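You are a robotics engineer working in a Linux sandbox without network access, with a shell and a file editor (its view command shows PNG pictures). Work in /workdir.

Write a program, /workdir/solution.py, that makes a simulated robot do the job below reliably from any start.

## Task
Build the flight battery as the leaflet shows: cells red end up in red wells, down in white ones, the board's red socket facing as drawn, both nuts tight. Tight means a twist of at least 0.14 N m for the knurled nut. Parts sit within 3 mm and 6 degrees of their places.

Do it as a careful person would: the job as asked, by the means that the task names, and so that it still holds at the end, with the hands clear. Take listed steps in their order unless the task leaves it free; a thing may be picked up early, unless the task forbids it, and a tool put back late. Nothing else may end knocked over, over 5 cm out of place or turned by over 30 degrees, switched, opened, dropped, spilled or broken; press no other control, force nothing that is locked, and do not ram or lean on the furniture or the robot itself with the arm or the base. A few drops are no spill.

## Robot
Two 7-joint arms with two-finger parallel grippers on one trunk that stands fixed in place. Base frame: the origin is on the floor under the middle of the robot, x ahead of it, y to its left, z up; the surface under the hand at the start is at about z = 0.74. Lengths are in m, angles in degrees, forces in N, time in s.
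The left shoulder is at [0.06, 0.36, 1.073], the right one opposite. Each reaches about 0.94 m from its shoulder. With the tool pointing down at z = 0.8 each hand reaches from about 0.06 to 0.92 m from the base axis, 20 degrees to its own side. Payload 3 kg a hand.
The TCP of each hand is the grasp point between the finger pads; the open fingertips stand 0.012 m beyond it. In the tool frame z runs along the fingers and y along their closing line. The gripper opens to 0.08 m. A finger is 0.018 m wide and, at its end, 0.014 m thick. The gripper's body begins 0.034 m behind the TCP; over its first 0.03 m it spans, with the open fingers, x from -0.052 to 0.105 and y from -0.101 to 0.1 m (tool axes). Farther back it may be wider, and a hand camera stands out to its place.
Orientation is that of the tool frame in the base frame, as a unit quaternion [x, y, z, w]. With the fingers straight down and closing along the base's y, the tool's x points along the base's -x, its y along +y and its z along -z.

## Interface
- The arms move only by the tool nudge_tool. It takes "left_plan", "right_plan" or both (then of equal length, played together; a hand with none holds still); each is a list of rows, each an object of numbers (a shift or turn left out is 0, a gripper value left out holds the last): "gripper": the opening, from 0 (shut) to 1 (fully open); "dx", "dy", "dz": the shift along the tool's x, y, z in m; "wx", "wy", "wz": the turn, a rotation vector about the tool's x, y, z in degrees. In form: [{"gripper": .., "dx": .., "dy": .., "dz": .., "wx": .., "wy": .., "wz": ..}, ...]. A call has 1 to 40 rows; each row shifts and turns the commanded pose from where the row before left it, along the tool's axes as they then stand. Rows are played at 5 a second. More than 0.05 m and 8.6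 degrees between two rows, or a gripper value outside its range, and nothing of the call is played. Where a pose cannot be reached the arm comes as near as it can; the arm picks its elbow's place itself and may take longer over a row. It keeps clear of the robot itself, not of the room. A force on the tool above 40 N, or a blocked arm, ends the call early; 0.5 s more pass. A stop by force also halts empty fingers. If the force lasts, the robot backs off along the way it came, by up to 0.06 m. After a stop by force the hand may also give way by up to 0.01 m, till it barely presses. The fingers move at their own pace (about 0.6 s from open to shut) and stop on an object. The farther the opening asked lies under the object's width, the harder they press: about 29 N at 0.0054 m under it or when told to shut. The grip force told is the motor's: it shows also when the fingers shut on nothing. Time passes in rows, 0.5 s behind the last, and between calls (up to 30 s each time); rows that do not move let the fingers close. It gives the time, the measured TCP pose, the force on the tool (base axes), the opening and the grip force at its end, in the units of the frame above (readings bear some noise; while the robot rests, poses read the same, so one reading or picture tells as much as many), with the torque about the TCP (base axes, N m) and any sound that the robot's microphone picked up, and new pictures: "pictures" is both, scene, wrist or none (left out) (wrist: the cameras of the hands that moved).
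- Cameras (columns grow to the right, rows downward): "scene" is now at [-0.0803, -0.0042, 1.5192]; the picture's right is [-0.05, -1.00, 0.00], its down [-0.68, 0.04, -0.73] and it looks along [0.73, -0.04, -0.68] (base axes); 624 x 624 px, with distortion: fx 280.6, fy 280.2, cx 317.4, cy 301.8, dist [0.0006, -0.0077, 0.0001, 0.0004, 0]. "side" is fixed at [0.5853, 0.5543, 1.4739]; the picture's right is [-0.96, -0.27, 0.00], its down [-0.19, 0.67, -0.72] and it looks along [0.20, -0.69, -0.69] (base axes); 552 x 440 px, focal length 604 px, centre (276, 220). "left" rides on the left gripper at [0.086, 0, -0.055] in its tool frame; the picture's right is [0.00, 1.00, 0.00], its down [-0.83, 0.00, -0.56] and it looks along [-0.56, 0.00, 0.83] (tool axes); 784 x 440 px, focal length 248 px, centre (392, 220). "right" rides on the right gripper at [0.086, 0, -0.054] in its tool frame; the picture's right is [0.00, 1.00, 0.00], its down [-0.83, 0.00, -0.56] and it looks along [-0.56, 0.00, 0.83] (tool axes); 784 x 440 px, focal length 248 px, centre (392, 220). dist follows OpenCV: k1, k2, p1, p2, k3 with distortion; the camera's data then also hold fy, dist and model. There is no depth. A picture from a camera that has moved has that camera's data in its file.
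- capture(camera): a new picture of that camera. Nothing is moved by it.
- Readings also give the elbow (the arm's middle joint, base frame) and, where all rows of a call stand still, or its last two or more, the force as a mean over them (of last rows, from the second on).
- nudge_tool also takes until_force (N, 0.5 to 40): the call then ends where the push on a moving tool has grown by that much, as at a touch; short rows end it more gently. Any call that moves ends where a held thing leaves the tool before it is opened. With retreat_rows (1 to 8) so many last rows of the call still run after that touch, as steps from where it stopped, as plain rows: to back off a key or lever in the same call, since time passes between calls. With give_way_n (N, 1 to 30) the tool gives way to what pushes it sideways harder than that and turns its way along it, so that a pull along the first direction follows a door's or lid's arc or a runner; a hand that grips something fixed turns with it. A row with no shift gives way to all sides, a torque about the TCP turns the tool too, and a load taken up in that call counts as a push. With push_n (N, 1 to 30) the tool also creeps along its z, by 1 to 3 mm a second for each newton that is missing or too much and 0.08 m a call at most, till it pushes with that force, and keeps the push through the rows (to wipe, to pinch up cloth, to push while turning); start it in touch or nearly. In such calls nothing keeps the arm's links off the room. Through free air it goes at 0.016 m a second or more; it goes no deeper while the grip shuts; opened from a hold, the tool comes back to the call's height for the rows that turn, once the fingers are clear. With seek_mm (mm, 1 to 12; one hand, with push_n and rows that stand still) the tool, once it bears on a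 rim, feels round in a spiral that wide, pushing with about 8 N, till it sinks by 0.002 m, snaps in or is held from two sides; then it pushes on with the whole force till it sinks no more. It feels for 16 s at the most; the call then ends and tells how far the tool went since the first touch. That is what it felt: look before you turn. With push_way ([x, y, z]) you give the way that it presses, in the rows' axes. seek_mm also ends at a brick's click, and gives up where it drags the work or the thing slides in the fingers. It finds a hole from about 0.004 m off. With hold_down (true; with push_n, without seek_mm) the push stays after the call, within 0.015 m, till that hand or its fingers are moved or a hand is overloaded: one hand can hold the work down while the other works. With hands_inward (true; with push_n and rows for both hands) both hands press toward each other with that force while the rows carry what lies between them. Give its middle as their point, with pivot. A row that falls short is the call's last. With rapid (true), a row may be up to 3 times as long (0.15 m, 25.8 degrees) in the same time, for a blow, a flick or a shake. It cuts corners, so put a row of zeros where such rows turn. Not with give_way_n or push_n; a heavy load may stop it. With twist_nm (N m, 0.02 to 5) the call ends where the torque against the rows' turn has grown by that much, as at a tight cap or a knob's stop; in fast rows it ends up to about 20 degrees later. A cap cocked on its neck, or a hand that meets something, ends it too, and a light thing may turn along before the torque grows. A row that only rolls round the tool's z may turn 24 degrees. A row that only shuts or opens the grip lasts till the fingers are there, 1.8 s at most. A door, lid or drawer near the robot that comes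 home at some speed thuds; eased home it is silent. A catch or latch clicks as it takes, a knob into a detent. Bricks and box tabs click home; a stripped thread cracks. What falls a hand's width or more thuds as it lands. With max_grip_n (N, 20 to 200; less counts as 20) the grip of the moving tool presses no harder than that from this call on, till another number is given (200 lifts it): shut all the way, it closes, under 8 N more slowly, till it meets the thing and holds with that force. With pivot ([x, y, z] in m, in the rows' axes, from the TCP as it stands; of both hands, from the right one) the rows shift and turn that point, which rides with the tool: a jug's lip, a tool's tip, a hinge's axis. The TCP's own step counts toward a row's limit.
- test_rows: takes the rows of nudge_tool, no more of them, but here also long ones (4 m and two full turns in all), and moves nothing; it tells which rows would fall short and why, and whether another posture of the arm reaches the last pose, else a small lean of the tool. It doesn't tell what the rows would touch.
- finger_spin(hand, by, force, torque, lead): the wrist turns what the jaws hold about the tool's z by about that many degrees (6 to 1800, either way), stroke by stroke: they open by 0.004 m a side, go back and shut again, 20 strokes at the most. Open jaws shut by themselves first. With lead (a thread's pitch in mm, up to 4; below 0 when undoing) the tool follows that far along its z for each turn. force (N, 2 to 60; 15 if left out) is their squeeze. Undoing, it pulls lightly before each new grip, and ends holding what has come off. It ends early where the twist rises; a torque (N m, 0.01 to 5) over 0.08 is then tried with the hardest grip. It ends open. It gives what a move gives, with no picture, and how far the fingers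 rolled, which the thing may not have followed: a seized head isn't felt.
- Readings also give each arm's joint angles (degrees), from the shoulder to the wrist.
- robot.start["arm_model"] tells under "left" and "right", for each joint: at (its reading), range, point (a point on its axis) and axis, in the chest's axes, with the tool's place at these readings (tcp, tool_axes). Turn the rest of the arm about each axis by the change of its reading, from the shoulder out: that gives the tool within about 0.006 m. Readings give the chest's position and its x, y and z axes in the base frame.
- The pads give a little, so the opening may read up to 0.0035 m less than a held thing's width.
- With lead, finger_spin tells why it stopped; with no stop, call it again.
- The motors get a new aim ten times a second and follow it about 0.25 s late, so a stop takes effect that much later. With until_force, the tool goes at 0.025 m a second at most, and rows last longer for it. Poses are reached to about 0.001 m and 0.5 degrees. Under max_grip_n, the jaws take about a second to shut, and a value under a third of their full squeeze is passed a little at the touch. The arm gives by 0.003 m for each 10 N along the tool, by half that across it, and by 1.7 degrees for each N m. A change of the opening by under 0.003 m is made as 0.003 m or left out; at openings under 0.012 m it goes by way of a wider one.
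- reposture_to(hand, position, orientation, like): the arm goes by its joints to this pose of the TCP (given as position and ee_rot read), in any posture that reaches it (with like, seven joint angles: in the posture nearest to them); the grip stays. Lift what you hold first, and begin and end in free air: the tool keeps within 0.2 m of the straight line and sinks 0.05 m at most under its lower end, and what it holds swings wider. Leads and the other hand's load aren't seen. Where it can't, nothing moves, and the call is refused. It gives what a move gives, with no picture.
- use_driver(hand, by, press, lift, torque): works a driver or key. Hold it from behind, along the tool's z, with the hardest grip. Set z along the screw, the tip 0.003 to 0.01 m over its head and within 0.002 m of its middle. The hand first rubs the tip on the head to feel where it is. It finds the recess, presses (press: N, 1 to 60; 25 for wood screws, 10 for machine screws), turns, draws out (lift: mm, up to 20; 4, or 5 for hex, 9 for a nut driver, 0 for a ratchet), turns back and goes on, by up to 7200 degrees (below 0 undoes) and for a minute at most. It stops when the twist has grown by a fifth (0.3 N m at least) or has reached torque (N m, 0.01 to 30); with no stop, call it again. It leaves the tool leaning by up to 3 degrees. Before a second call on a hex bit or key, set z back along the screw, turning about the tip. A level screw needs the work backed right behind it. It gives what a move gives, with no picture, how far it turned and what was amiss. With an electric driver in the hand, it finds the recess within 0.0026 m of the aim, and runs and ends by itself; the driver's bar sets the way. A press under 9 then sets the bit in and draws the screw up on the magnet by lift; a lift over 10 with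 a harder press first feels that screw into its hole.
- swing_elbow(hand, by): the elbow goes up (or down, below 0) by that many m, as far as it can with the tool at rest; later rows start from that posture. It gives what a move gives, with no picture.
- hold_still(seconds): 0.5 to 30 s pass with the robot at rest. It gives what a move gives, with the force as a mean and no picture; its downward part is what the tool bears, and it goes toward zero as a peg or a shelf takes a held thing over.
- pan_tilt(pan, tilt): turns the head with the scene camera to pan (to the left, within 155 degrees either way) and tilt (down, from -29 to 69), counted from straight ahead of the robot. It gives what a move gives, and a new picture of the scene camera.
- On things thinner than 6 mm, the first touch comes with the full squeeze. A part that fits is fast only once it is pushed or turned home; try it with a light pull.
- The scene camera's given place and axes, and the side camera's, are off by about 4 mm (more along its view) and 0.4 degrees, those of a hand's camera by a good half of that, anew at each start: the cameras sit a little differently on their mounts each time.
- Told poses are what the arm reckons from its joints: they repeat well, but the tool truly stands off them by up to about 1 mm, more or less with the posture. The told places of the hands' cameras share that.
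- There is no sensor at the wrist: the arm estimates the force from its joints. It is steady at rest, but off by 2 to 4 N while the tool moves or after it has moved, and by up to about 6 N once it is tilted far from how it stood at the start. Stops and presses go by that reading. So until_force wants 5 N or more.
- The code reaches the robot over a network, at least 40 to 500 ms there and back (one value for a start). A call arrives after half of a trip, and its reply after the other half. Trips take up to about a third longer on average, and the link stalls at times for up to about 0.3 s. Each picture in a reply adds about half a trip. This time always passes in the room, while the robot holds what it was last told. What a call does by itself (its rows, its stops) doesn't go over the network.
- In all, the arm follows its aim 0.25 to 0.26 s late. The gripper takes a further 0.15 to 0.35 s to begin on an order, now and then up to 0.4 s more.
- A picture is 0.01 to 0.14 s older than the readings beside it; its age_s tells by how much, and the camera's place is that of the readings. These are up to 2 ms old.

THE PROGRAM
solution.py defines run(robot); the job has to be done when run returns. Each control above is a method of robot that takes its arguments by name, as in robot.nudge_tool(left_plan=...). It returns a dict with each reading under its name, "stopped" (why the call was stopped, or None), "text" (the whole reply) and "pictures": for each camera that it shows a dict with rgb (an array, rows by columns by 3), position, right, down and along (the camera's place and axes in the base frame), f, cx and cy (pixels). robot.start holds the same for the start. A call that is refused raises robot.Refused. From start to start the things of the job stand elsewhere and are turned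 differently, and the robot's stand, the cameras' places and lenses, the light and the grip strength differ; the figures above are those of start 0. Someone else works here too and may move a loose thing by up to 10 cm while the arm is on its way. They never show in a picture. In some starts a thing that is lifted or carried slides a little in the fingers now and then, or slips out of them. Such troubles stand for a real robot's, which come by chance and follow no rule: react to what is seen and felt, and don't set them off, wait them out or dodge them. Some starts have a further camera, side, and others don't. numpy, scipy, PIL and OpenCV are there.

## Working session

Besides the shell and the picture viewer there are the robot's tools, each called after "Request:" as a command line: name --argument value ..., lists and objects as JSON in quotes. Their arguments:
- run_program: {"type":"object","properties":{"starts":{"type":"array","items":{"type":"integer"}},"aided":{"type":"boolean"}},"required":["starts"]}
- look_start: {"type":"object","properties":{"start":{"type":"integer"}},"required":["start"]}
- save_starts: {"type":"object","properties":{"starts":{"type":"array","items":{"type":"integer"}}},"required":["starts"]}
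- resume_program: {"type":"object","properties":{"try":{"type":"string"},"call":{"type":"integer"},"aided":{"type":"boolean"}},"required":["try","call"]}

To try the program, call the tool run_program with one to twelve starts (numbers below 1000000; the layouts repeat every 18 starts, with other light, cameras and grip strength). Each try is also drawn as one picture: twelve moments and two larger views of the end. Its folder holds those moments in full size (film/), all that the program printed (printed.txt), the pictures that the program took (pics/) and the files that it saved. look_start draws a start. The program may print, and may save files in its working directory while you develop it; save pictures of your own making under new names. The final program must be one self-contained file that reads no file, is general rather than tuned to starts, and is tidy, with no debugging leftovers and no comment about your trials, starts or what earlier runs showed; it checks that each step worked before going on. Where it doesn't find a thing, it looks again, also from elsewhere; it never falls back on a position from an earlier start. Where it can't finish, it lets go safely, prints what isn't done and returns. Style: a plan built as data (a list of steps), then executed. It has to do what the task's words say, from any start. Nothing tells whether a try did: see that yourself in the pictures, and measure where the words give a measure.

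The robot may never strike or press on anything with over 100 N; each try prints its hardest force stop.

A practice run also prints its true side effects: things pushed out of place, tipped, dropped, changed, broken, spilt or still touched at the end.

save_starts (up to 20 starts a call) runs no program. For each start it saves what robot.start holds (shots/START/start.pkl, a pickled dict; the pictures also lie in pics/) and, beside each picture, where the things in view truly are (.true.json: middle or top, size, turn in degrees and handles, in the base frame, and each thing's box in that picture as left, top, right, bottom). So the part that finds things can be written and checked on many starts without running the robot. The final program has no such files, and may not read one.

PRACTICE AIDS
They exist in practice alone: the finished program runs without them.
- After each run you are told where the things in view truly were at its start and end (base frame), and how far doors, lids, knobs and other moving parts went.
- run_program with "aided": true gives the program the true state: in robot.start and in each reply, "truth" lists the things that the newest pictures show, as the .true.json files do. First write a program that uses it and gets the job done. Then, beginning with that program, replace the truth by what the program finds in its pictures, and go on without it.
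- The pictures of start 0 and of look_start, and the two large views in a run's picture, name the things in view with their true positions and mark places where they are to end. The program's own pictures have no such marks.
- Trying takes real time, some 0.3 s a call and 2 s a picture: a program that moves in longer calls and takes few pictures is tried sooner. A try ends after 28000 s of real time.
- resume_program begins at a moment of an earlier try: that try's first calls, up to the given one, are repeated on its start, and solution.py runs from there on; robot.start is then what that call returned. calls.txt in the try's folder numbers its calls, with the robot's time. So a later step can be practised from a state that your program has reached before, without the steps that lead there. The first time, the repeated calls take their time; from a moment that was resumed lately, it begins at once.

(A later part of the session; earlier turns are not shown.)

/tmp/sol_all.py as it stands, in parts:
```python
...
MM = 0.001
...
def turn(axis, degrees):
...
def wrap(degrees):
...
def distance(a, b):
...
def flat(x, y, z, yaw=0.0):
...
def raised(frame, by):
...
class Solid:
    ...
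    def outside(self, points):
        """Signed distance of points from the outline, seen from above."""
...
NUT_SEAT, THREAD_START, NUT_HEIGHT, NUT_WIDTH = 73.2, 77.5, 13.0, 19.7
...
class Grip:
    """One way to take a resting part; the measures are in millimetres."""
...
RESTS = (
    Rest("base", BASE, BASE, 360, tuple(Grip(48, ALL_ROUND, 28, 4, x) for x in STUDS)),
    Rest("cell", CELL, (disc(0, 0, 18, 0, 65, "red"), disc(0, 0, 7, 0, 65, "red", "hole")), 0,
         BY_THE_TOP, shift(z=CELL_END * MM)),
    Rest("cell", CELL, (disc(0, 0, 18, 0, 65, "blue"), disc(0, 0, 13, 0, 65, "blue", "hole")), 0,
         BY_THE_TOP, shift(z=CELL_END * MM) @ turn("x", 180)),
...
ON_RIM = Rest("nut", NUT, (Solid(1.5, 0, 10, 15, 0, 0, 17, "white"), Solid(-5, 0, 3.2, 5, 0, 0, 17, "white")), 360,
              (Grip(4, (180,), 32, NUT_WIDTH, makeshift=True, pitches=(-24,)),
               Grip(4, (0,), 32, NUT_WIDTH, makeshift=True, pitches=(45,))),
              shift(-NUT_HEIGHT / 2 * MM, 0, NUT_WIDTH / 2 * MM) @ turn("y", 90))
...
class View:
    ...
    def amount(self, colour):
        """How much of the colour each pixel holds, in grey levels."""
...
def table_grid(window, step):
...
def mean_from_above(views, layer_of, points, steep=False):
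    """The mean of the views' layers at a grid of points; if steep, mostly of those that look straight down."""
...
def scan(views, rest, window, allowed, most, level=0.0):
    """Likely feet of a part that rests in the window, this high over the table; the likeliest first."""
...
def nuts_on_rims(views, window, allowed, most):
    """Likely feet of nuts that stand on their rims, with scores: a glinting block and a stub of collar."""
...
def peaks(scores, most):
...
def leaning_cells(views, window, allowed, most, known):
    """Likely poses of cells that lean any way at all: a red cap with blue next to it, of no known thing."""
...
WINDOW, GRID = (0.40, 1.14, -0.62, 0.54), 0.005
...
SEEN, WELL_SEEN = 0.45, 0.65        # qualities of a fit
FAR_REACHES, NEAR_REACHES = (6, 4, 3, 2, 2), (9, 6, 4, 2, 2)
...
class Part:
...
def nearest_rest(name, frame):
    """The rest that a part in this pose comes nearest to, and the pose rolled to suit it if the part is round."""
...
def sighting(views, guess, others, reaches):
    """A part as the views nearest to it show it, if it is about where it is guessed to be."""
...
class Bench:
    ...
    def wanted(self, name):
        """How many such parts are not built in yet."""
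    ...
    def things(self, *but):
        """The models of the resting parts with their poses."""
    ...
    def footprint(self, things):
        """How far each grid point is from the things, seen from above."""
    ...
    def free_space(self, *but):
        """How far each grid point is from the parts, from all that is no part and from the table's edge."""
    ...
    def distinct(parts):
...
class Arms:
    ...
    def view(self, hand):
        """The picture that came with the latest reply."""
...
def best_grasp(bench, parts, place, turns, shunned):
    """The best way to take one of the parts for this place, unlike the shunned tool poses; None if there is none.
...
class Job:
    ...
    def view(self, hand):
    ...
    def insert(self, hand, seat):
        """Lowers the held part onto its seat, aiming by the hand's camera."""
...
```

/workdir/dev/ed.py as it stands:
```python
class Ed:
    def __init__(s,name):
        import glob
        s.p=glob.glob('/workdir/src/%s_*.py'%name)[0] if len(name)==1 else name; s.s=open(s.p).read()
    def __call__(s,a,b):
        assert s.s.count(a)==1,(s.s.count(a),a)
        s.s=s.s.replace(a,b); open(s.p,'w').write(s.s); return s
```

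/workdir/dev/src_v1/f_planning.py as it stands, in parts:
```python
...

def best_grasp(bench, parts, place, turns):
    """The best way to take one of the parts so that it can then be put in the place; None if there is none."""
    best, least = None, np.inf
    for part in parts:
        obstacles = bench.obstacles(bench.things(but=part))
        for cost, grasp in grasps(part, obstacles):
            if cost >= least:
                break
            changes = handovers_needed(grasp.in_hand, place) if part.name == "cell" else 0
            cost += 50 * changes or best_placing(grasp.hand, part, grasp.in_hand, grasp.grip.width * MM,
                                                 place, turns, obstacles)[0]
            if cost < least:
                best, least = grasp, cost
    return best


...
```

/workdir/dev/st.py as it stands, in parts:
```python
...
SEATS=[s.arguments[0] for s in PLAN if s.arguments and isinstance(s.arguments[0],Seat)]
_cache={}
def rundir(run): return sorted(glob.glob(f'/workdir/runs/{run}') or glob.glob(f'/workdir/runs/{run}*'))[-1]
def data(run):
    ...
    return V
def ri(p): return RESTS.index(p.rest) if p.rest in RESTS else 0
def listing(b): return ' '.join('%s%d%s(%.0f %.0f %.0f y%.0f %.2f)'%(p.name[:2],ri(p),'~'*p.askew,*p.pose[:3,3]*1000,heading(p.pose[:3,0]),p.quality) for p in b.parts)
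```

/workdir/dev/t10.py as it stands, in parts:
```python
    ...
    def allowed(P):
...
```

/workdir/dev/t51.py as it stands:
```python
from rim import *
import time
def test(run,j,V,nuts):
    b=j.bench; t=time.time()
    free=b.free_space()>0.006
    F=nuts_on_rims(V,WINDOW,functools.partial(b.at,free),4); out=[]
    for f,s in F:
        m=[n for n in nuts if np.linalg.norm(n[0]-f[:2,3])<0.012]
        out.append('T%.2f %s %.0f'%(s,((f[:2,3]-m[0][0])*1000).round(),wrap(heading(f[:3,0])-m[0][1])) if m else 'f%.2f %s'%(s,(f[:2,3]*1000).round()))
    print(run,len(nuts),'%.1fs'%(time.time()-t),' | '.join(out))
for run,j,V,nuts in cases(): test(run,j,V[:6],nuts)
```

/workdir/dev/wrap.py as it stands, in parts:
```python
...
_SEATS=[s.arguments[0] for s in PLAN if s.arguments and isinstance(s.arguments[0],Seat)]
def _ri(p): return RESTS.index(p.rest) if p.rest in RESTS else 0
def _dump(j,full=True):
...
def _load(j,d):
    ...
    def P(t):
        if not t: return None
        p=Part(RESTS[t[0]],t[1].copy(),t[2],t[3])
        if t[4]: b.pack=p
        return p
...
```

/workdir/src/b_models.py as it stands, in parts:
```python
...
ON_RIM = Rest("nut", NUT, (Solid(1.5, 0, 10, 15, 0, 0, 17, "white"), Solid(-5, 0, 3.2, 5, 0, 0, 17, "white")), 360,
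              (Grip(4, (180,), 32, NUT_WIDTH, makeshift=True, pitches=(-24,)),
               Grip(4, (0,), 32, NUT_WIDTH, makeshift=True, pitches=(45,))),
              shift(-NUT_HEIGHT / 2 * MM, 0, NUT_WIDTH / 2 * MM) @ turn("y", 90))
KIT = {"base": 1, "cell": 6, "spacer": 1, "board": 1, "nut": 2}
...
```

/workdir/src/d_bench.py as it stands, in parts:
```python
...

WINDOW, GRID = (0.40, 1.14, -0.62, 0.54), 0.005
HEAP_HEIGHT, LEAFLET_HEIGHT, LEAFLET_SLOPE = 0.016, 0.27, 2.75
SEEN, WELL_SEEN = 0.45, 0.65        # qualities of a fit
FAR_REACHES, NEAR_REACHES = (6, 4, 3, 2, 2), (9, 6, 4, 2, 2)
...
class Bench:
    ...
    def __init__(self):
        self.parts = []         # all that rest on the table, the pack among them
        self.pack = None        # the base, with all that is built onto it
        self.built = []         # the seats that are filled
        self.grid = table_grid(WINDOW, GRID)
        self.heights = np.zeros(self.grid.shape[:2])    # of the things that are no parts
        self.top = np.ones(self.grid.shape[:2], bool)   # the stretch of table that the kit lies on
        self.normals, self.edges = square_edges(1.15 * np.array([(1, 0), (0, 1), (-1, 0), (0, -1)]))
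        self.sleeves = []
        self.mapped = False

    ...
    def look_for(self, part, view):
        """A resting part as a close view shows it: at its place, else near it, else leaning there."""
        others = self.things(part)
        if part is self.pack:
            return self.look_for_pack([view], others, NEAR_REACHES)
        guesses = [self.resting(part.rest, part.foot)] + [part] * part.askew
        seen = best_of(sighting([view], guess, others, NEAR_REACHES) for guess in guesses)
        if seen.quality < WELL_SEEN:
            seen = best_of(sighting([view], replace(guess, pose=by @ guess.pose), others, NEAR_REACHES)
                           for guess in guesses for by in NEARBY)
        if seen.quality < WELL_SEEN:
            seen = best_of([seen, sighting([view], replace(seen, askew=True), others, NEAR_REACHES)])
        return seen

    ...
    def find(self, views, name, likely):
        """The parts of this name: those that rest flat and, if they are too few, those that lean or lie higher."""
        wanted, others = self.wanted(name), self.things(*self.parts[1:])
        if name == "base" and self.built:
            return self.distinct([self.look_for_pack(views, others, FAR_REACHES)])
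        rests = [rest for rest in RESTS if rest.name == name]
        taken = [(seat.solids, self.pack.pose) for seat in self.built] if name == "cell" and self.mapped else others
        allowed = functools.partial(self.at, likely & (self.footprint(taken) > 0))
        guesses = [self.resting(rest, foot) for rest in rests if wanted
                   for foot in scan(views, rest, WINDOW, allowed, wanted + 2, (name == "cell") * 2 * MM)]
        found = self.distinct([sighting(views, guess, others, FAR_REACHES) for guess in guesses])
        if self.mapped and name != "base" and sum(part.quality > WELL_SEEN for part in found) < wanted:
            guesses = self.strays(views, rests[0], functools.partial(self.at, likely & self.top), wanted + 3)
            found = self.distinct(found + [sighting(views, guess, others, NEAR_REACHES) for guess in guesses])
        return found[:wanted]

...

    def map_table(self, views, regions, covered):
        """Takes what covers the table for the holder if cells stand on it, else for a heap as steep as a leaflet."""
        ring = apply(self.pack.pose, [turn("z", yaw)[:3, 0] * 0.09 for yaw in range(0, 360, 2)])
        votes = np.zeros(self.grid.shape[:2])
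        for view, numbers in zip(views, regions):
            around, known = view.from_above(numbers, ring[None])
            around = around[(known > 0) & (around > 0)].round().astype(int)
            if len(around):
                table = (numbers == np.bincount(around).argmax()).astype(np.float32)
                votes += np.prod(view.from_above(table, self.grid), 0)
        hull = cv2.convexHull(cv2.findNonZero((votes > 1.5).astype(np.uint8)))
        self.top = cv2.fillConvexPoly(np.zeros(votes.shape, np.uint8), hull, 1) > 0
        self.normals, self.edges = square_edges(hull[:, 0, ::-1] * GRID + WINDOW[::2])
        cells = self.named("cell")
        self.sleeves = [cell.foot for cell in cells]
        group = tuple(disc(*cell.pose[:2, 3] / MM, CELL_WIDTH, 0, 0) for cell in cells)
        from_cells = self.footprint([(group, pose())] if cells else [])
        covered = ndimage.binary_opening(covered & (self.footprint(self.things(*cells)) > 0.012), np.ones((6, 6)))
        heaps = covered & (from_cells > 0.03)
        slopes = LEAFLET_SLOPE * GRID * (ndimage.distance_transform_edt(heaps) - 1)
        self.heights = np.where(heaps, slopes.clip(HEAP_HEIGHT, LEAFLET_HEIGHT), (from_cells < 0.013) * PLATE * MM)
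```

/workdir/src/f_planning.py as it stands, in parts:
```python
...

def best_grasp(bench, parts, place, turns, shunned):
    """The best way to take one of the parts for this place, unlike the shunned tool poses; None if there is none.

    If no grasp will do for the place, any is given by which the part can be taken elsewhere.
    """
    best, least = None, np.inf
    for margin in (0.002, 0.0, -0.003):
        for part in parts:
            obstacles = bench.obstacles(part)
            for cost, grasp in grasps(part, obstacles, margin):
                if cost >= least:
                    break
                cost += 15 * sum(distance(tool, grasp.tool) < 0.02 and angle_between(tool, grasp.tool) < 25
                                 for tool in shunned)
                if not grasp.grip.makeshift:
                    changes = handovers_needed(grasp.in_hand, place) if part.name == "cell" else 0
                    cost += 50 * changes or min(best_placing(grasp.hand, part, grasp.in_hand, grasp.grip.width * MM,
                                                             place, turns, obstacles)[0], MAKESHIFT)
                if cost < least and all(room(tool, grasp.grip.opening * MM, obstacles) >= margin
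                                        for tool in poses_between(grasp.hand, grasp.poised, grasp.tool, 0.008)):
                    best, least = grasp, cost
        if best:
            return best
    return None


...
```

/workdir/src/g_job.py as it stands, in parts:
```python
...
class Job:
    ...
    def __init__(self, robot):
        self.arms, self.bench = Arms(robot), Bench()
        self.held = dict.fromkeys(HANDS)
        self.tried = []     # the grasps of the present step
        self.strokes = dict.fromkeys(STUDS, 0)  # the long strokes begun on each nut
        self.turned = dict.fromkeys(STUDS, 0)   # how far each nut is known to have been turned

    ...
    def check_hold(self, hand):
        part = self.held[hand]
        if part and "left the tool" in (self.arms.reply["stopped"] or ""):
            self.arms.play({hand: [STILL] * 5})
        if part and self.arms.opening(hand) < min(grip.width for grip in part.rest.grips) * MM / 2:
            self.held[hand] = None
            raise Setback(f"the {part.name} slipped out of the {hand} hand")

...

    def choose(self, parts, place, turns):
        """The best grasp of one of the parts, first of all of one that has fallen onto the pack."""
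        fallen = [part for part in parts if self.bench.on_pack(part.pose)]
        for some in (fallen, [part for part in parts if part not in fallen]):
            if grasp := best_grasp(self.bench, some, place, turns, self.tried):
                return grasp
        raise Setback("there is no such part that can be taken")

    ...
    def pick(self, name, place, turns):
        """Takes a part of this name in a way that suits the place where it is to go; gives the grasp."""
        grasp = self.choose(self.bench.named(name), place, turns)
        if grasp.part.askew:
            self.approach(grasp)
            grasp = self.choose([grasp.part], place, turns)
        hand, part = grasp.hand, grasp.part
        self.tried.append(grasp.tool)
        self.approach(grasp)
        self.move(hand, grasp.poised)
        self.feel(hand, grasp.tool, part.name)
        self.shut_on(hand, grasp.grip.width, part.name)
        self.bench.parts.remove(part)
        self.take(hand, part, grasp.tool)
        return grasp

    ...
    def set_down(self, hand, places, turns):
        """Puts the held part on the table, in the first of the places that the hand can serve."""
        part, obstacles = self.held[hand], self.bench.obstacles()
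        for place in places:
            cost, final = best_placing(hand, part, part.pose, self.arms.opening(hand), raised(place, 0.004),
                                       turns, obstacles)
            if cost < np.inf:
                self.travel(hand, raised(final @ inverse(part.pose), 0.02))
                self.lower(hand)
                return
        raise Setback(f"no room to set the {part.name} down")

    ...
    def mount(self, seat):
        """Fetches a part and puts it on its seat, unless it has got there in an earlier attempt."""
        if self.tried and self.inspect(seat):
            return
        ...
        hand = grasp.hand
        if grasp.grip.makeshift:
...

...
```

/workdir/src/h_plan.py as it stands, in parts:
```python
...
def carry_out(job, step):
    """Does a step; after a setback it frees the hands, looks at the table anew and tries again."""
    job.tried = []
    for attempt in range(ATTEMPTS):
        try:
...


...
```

View /workdir/view/a.png

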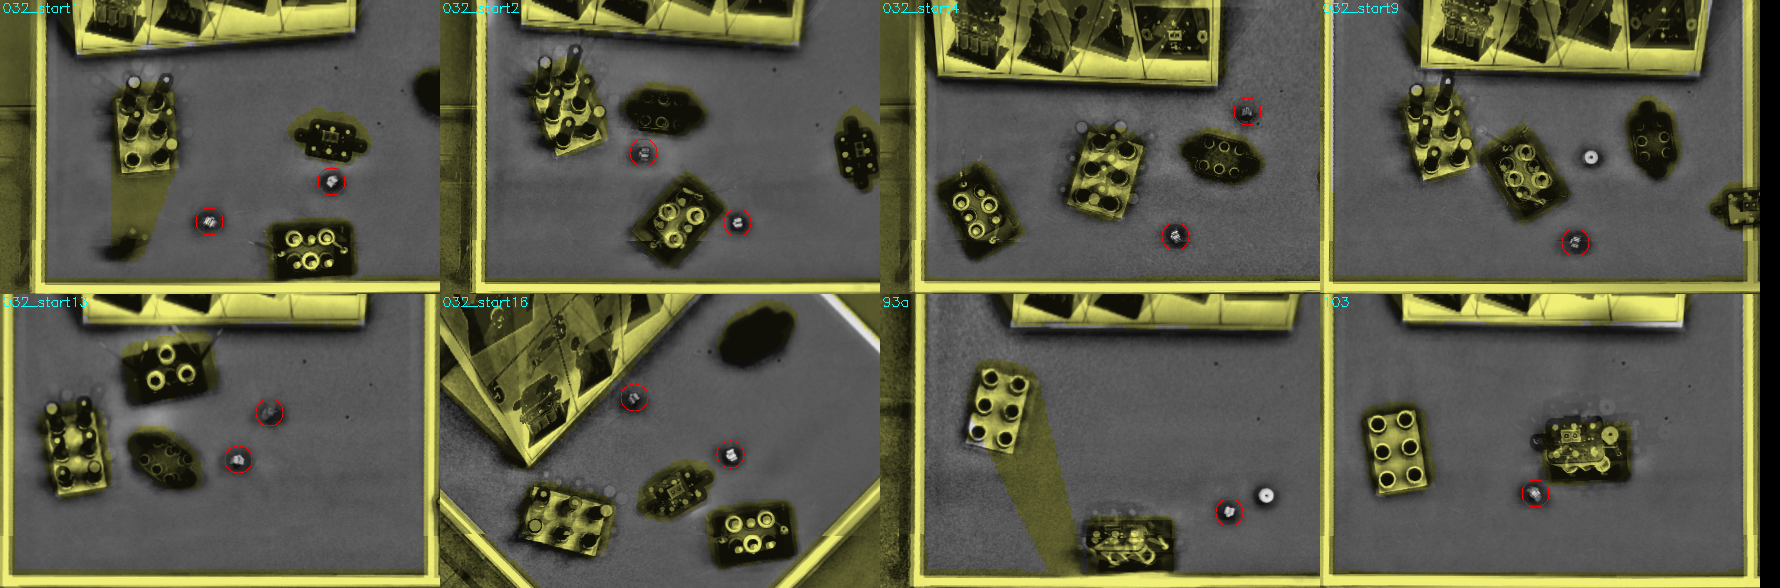

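```bash
cd /workdir/dev; cat > /tmp/e.py <<'E'
import sys; sys.path.insert(0,'/workdir/dev')
from ed import Ed
c=Ed('c')
a=c.s.index('def nuts_on_rims'); b=c.s.index('def peaks(')
c(c.s[a:b],'''def nuts_on_rims(views, window, allowed, most):
    """Likely feet of nuts that stand on their rims, with scores: a lone glinting block with a stub of collar."""
    def glint(view):
        white = view.amount("white")
        return ((white / (cv2.medianBlur(white.astype(np.uint8), 51) + np.float32(1)) - 1) / 0.3).clip(-0.5, 1)

    points, yaws = table_grid(window, MM), range(0, 360, 10)
    bright = mean_from_above(views, glint, points + (0, 0, ON_RIM.top[0].high * MM), steep=True)
    around, scores = np.mgrid[-17:18, -17:18].transpose(1, 2, 0), []
    for yaw in yaws:
        away = np.min([solid.outside(around @ turn("z", yaw)[:2, :2]) for solid in ON_RIM.top], 0)
        inside = (0.5 - away).clip(0, 1)
        beside = (away < 6) * (1 - inside)
        scores.append(cv2.filter2D(bright, -1, inside / inside.sum() - beside / beside.sum()))
    ring = (np.abs(np.linalg.norm(around, axis=2) - 16) < 1).astype(np.uint8)
    best = np.max(scores, 0) * (1 - cv2.dilate(cv2.blur(bright, (7, 7)), ring).clip(0)) * allowed(points)
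    which = np.argmax(scores, 0)
    return [(flat(*points[peak], yaws[which[peak]]), best[peak]) for peak in peaks(best, most)]


''')
E
python3 /tmp/e.py; sed -i 's/test(run,j,V\[:6\],nuts)/test(run,j,V[:int(sys.argv[1])],nuts)/' t51.py; python3 t51.py 6; python3 t51.py 12
```

```text
032_start0 2 2.1s T0.85 [-1.  1.] 6 | T0.66 [ 1. -3.] -5 | f0.20 [773.  92.] | f0.19 [683.  47.]
032_start1 2 2.0s T0.74 [0. 0.] 5 | T0.68 [ 0. -1.] -2 | f0.52 [836. 119.] | f0.19 [ 712. -186.]
032_start2 2 2.2s T0.67 [-2.  1.] -14 | f0.39 [866. 160.] | T0.25 [-3. -1.] -11 | f0.16 [1110. -269.]
032_start4 2 2.2s T0.62 [-1.  0.] -1 | f0.30 [770. -41.] | T0.26 [1. 0.] 0 | f0.23 [1111. -241.]
032_start5 2 2.1s T0.80 [ 1. -1.] 1 | T0.67 [-4.  0.] 16 | f0.44 [879. 372.] | f0.29 [899. 349.]
032_start6 2 2.2s T0.63 [-3.  3.] 4 | T0.55 [ 3. -1.] -14 | f0.19 [1113. -212.] | f0.19 [743. 233.]
032_start7 2 2.2s T0.78 [-1.  1.] 11 | T0.59 [-3. -3.] 6 | f0.17 [723. 167.] | f0.17 [587. 183.]
032_start9 1 2.1s f0.57 [723. -89.] | f0.46 [824. 178.] | T0.46 [-0.  0.] 6 | f0.22 [1108.  232.]
032_start11 2 2.0s T0.75 [-1.  1.] -1 | T0.70 [-5. -1.] -3 | f0.27 [901. 184.] | f0.23 [767. 157.]
032_start13 2 2.1s T0.66 [-1. -1.] -1 | f0.32 [793. 241.] | T0.17 [-1.  2.] 5 | f0.16 [1114. -284.]
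032_start14 2 2.0s T1.04 [-2. -4.] 2 | T0.64 [-1.  2.] 0 | f0.57 [798.  97.] | f0.19 [1028. -346.]
032_start16 2 2.1s T0.89 [-3. -1.] -6 | T0.38 [0. 1.] 1 | f0.28 [797. 370.] | f0.26 [ 458. -100.]
93a 1 2.1s T0.83 [-1. -1.] 6 | f0.63 [ 655. -261.] | f0.21 [1022. -316.] | f0.20 [767. 178.]
93b 2 2.1s T0.49 [-5.  3.] -172 | T0.48 [ 4. -3.] 176 | f0.21 [1022. -316.] | f0.19 [585.  16.]
103 1 1.9s T0.59 [0. 0.] -12 | f0.21 [763. -33.] | f0.16 [768. -90.] | f0.12 [782. -82.]
032_start0 2 2.5s T0.81 [-1.  2.] 6 | T0.67 [ 2. -2.] -5 | f0.12 [ 898. -252.] | f0.11 [1112. -215.]
032_start1 2 2.7s T0.78 [0. 1.] 5 | T0.72 [ 0. -1.] -2 | f0.21 [837. 121.] | f0.21 [1115. -285.]
032_start2 2 2.6s T0.67 [-3.  0.] -4 | T0.32 [-3. -1.] -1 | f0.21 [1111. -269.] | f0.19 [1113. -243.]
032_start4 2 2.5s T0.67 [-1.  0.] -1 | T0.29 [1. 0.] 0 | f0.24 [1113. -252.] | f0.22 [1113. -282.]
032_start5 2 2.4s T0.85 [ 1. -2.] 1 | T0.70 [-4. -1.] 6 | f0.45 [874. 353.] | f0.18 [1110. -138.]
032_start6 2 2.6s T0.70 [-2.  3.] 4 | T0.49 [ 3. -1.] -14 | f0.20 [1117. -217.] | f0.17 [1116. -237.]
032_start7 2 2.6s T0.66 [-3. -3.] 6 | T0.66 [-1.  1.] 11 | f0.17 [1109.  286.] | f0.16 [1114. -266.]
032_start9 1 2.7s T0.67 [-0.  0.] 6 | f0.48 [723. -89.] | f0.22 [1112.  198.] | f0.21 [824. 178.]
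032_start11 2 2.6s T0.78 [-1.  1.] -1 | T0.74 [-5. -1.] -3 | f0.27 [906. 195.] | f0.20 [767. 223.]
032_start13 2 2.7s T0.62 [-1. -1.] -1 | f0.19 [1116. -271.] | f0.18 [1116. -289.] | T0.17 [-1.  2.] 5
032_start14 2 2.9s T0.92 [-2. -3.] 2 | T0.65 [-1.  2.] 0 | f0.25 [798.  99.] | f0.17 [1033. -348.]
032_start16 2 2.8s T0.83 [-3. -1.] 4 | T0.33 [0. 1.] 1 | f0.24 [786. 387.] | f0.19 [802. 367.]
93a 1 2.5s T0.76 [-1. -1.] 6 | f0.60 [ 655. -260.] | f0.19 [1014. -316.] | f0.18 [ 993. -310.]
93b 2 2.7s T0.50 [ 4. -3.] 166 | T0.48 [-5.  3.] -172 | f0.16 [1020. -316.] | f0.15 [733. 163.]
103 1 2.0s T0.59 [0. 0.] -12 | f0.21 [763. -33.] | f0.16 [768. -90.] | f0.12 [782. -82.]
```

```bash
cd /workdir/dev; cat > /tmp/e.py <<'E'
import sys; sys.path.insert(0,'/workdir/dev')
from ed import Ed
c=Ed('c')
c('''    best = np.max(scores, 0) * (1 - cv2.dilate(cv2.blur(bright, (7, 7)), ring).clip(0)) * allowed(points)
    which = np.argmax(scores, 0)
    return [(flat(*points[peak], yaws[which[peak]]), best[peak]) for peak in peaks(best, most)]
''','''    alone = 1 - cv2.dilate(cv2.blur(bright, (7, 7)), ring).clip(0)
    best, which = np.max(scores, 0), np.argmax(scores, 0)
    return [(flat(*points[peak], yaws[which[peak]]), best[peak] * alone[peak])
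            for peak in peaks(best * allowed(points), most)]
''')
b=Ed('b')
b('''              (Grip(4, (180,), 32, NUT_WIDTH, makeshift=True, pitches=(-24,)),
               Grip(4, (0,), 32, NUT_WIDTH, makeshift=True, pitches=(45,))),
''','''              tuple(Grip(4, (yaw,), opening, NUT_WIDTH, 4, 0, cost, True, (pitch,))
                    for yaw, pitch in ((180, -24), (0, 45)) for opening, cost in ((38, 0), (27, 4))),
''')
d=Ed('d')
d('''WINDOW, GRID = (0.40, 1.14, -0.62, 0.54), 0.005
''','''WINDOW, GRID = (0.40, 1.14, -0.62, 0.54), 0.005
REACH = (0.40, 0.94, -0.62, 0.54)
''')
d('''        self.built = []         # the seats that are filled
''','''        self.built = []         # the seats that are filled
        self.tried = []         # the tool's poses at the grasps of the present step
''')
d('''        others = self.things(part)
        if part is self.pack:
''','''        others = self.things(part)
        if part.rest is ON_RIM:     # it shows well only from straight above
            return part
        if part is self.pack:
''')
a=d.s.index('        found = self.distinct([sighting(views, guess, others, FAR_REACHES)'); e=d.s.index('    def map_table')
d(d.s[a:e],'''        found = [sighting(views, guess, others, FAR_REACHES) for guess in guesses]
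        if self.mapped and name != "base" and sum(self.trust(part) > WELL_SEEN for part in self.best(found)) < wanted:
            found += self.strays(views, rests[0], likely & self.top, others)
        return self.best(found)[:wanted]

    def strays(self, views, rest, likely, others):
        """Parts that have come to rest on other things or in an odd way."""
        found = []
        if rest.name == "cell":
            frames = leaning_cells(views, WINDOW, functools.partial(self.at, likely), self.wanted("cell") + 3,
                                   self.things())
            guesses = [Part(*nearest_rest("cell", frame), askew=True) for frame in frames]
        else:
            if rest.name == "nut":
                free = self.free_space()
                feet = nuts_on_rims(views, REACH, functools.partial(self.at, free > 0), 8)
                found = [Part(ON_RIM, foot @ ON_RIM.lie, SEEN + score / 2) for foot, score in feet if score > 0.12]
                screwed_on = [(seat.solids, self.pack.pose) for seat in self.built if seat.thread]
                likely = likely & (free == 0) & (self.footprint(screwed_on) > 0)
            guesses = [Part(rest, foot, askew=True) for level in (5, 12, 22, 45, 73)
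                       for foot in scan(views, rest, WINDOW, functools.partial(self.at, likely), 2, level * MM)]
        return found + [sighting(views, guess, others, NEAR_REACHES) for guess in guesses]

    def trust(self, part):
        """How well a part was seen, less something for each vain attempt to take it from there."""
        return part.quality - 0.08 * sum(distance(tool, part.pose) < 0.03 for tool in self.tried)

    def best(self, sightings):
        """The good sightings, one for each place, the most trusted first."""
        kept = []
        for part in sorted(sightings, key=lambda part: -part.quality):
            if part.quality > SEEN and all(distance(part.pose, rival.pose) > 0.017 for rival in kept):
                kept.append(part)
        return sorted(kept, key=self.trust, reverse=True)

''')
d("self.distinct([self.look_for_pack","self.best([self.look_for_pack")
f=Ed('f')
f('''def best_grasp(bench, parts, place, turns, shunned):
    """The best way to take one of the parts for this place, unlike the shunned tool poses; None if there is none.
''','''def best_grasp(bench, parts, place, turns):
    """The best way to take one of the parts for this place, unlike those already tried; None if there is none.
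''')
f("for tool in shunned)","for tool in bench.tried)")
g=Ed('g')
g('''        self.tried = []     # the grasps of the present step
''','')
g("place, turns, self.tried)","place, turns)")
g("self.tried.append(grasp.tool)","self.bench.tried.append(grasp.tool)")
g("if self.tried and","if self.bench.tried and")
g('''        part = self.held[hand]
        if part is not self.bench.pack:
''','''        part = self.held[hand]
        if part.rest is ON_RIM:     # it is let go aslant, and falls flat
            part.pose = part.pose @ turn("y", -21)
        if part is not self.bench.pack:
''')
g("raised(place, 0.004)","raised(place, 0.006)")
Ed('h')("job.tried = []","job.bench.tried = []")
w=Ed('/workdir/dev/wrap.py')
w("def _ri(p): return RESTS.index(p.rest) if p.rest in RESTS else 0","_RESTS=RESTS+(ON_RIM,)\ndef _ri(p): return _RESTS.index(p.rest) if p.rest in _RESTS else 0")
w("p=Part(RESTS[t[0]]","p=Part(_RESTS[t[0]]")
w=Ed('/workdir/dev/st.py')
w("def ri(p): return RESTS.index(p.rest) if p.rest in RESTS else 0","def ri(p): return ALLR.index(p.rest) if p.rest in ALLR else 0")
w("p=Part(RESTS[t[0]]","p=Part(ALLR[t[0]]")
w("_cache={}\n","_cache={}; ALLR=RESTS+(ON_RIM,)\n")
E
python3 /tmp/e.py; sed -i 's/,\[\])/)/g' t14.py t48.py t42.py t43.py; cat t40.py; cat resume.py e3.py
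```

```text
"""re-read the surveys after setbacks; compare with truth.  t40.py RUNPREFIX[:call] ..."""
from st import *
import time
NAME={'base':'pack base','spacer':'cell spacer','board':'contact board','nut':'knurled nut','cell':'flight cell'}
def surveys(run):
    N=open(rundir(run)+'/notes.txt').read().split('\n'); out=[]; last=None
    for l in N:
        if ' PRINT ' in l: last=(int(l.split()[0]),l.split(':')[-1])
        if ' survey ' in l and last: out.append((last[0],int(l.split()[0]),last[1])); last=None
    return out
def reread(run,a,b):
    R,S,J=data(run); prev=[s for s in S if s['i']<=a]; full=[x for x in J if x['i']<=a][-1]
    j=job_at(run,a,prev[-1] if prev and prev[-1]['i']>=full['i'] else None)
    calls=[i for i in range(a+1,b+1) if i in R and len(R[i]['pictures'])==2]
    V=views_at(run,j,calls[:3]); j.bench.read(V)
    if j.bench.missing() and calls[3:]: V=views_at(run,j,calls); j.bench.read(V)
    T={(t['name'],tuple(t['centre'])):t for i in calls for t in R[i].get('truth',[])}
    return j,V,list(T.values())
def centre(p):
    h={'base':40,'spacer':5.7,'board':8.2,'nut':6.5,'cell':0}[p.name]; return apply(p.pose,(0,0,h*MM))
def report(j,T):
    b=j.bench; out=[]; seats=[apply(b.pack.pose,s.place[:3,3]) for s in b.built]
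    for p in b.parts:
        ts=[t for t in T if t['name']==NAME[p.name]]
        if not ts:
            if p.askew or ri(p)==3: out.append('?%s%d%s q%.2f %s'%(p.name[:2],ri(p),'~'*p.askew,p.quality,(p.pose[:3,3]*1000).round()))
            continue
        t=min(ts,key=lambda t:np.linalg.norm(t['centre']-centre(p))); e=(centre(p)-t['centre'])*1000; t['hit']=1
        tilt=np.degrees(np.arccos(p.pose[2,2].clip(-1,1)))
        if np.linalg.norm(e)>7 or abs(tilt-t['tilt'])>6 or p.askew or t['tilt'] not in(0,1,179,180): out.append('%s%s%d%s q%.2f e%s tilt %.0f/%d'%('BAD '*bool(np.linalg.norm(e)>7 or abs(tilt-t['tilt'])>10),p.name[:2],ri(p),'~'*p.askew,p.quality,e.round(0),tilt,t['tilt']))
    if b.missing(): out.append('MISSING %s'%b.missing())
    return ' | '.join(out)
def cases(args):
    for a in args:
        pre,_,call=a.partition(':')
        for d in sorted(glob.glob('/workdir/runs/%s%s'%(pre,'' if call else '*'))):
            run=d.split('/')[-1]
            for s in surveys(run):
                if (str(s[0])==call if call else 'slipped' in s[2]): yield run,s
if __name__=='__main__':
    for run,(a,b,why) in cases(sys.argv[1:]):
        t=time.time(); j,V,T=reread(run,a,b); print(run,a,len(V),'%.0fs'%(time.time()-t),report(j,T),flush=True)
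"""resume.py RUN CALL exp.py : builds solution.py that loads the job's state at that call and runs experiment(job)"""
import sys,glob,pickle,zlib,base64
run,call,exp=sys.argv[1],int(sys.argv[2]),sys.argv[3]
d=sorted(glob.glob(f'/workdir/runs/{run}'))[-1]
J=pickle.loads(zlib.decompress(open(d+'/jobs.pkl','rb').read())); S=pickle.load(open(d+'/states.pkl','rb'))
full=dict([x for x in J if x['i']<=call][-1]); later=[s for s in S if full['i']<s['i']<=call]
if later: full.update(later[-1])
print('state of call',full['i'],'step',full['step'])
src=''.join(open(f).read() for f in sorted(glob.glob('/workdir/src/[a-z]_*.py')))+open('wrap.py').read()
src+='\n_STATE=_pk.loads(_zl.decompress(_b64.b64decode(%r)))\n'%base64.b64encode(zlib.compress(pickle.dumps(full)))
src+='''
def _run(robot):
    job=Job.__new__(Job); job.arms=Arms.__new__(Arms); job.arms.robot=robot; job.arms.reply=robot.start
    job.bench=Bench(); job.tried=[]; _load(job,_STATE); _jobs.append(dict(_dump(job),step=_STATE['step']))
    experiment(job)
def steps(job,*numbers):
    for n in numbers:
        if not carry_out(job,PLAN[n]): print('FAILED',PLAN[n].name); return False
    return True
'''+open(exp).read()
open('/workdir/solution.py','w').write(src)
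def experiment(job):
    job.held=dict.fromkeys(HANDS); job.let_go(); job.survey()
    n=_STATE['step']
    while n<8:
        if not steps(job,n): return
        n+=1
        if n>=_STATE['step']+2 and not any(p.askew for p in job.bench.parts): break
```

```bash
cd /workdir; ls; wc -l src/*; cat dev/build.sh; ls dev; ls -d run* tries* 2>/dev/null | head
```

```text
dev
pics
runs
shots
solution.py
src
start0
view
   91 src/a_geometry.py
  214 src/b_models.py
  322 src/c_vision.py
  262 src/d_bench.py
  114 src/e_arms.py
  265 src/f_planning.py
  417 src/g_job.py
   61 src/h_plan.py
 1746 total
#!/bin/sh
cd /workdir
if [ "$1" = final ]; then cat src/[a-z]_*.py > solution.py; else cat src/[a-z]_*.py dev/wrap.py > solution.py; [ -n "$1" ] && echo "$1" >> solution.py; fi
python3 -c "import solution"
allstarts.py
base0.py
base1.py
build.sh
cal.py
collect.py
data.py
e1.py
e2.py
e3.py
e4.py
ed.py
explore1.py
fcal.py
lib.py
logger.py
mont.py
n.sh
resume.py
rim.py
src_v1
st.py
survey_exp.py
t1.py
t10.py
t11.py
t12.py
t13.py
t14.py
t15.py
t2.py
t20.py
t21.py
t22.py
t23.py
t24.py
t25.py
t26.py
t27.py
t28.py
t29.py
t3.py
t30.py
t31.py
t32.py
t33.py
t34.py
t35.py
t36.py
t37.py
t38.py
t39.py
t4.py
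t40.py
t41.py
t42.py
t43.py
t44.py
t45.py
t46.py
t47.py
t48.py
t49.py
t5.py
t50.py
t51.py
t52.py
t6.py
t7.py
t8.py
t9.py
vt.py
wrap.py
runs
```

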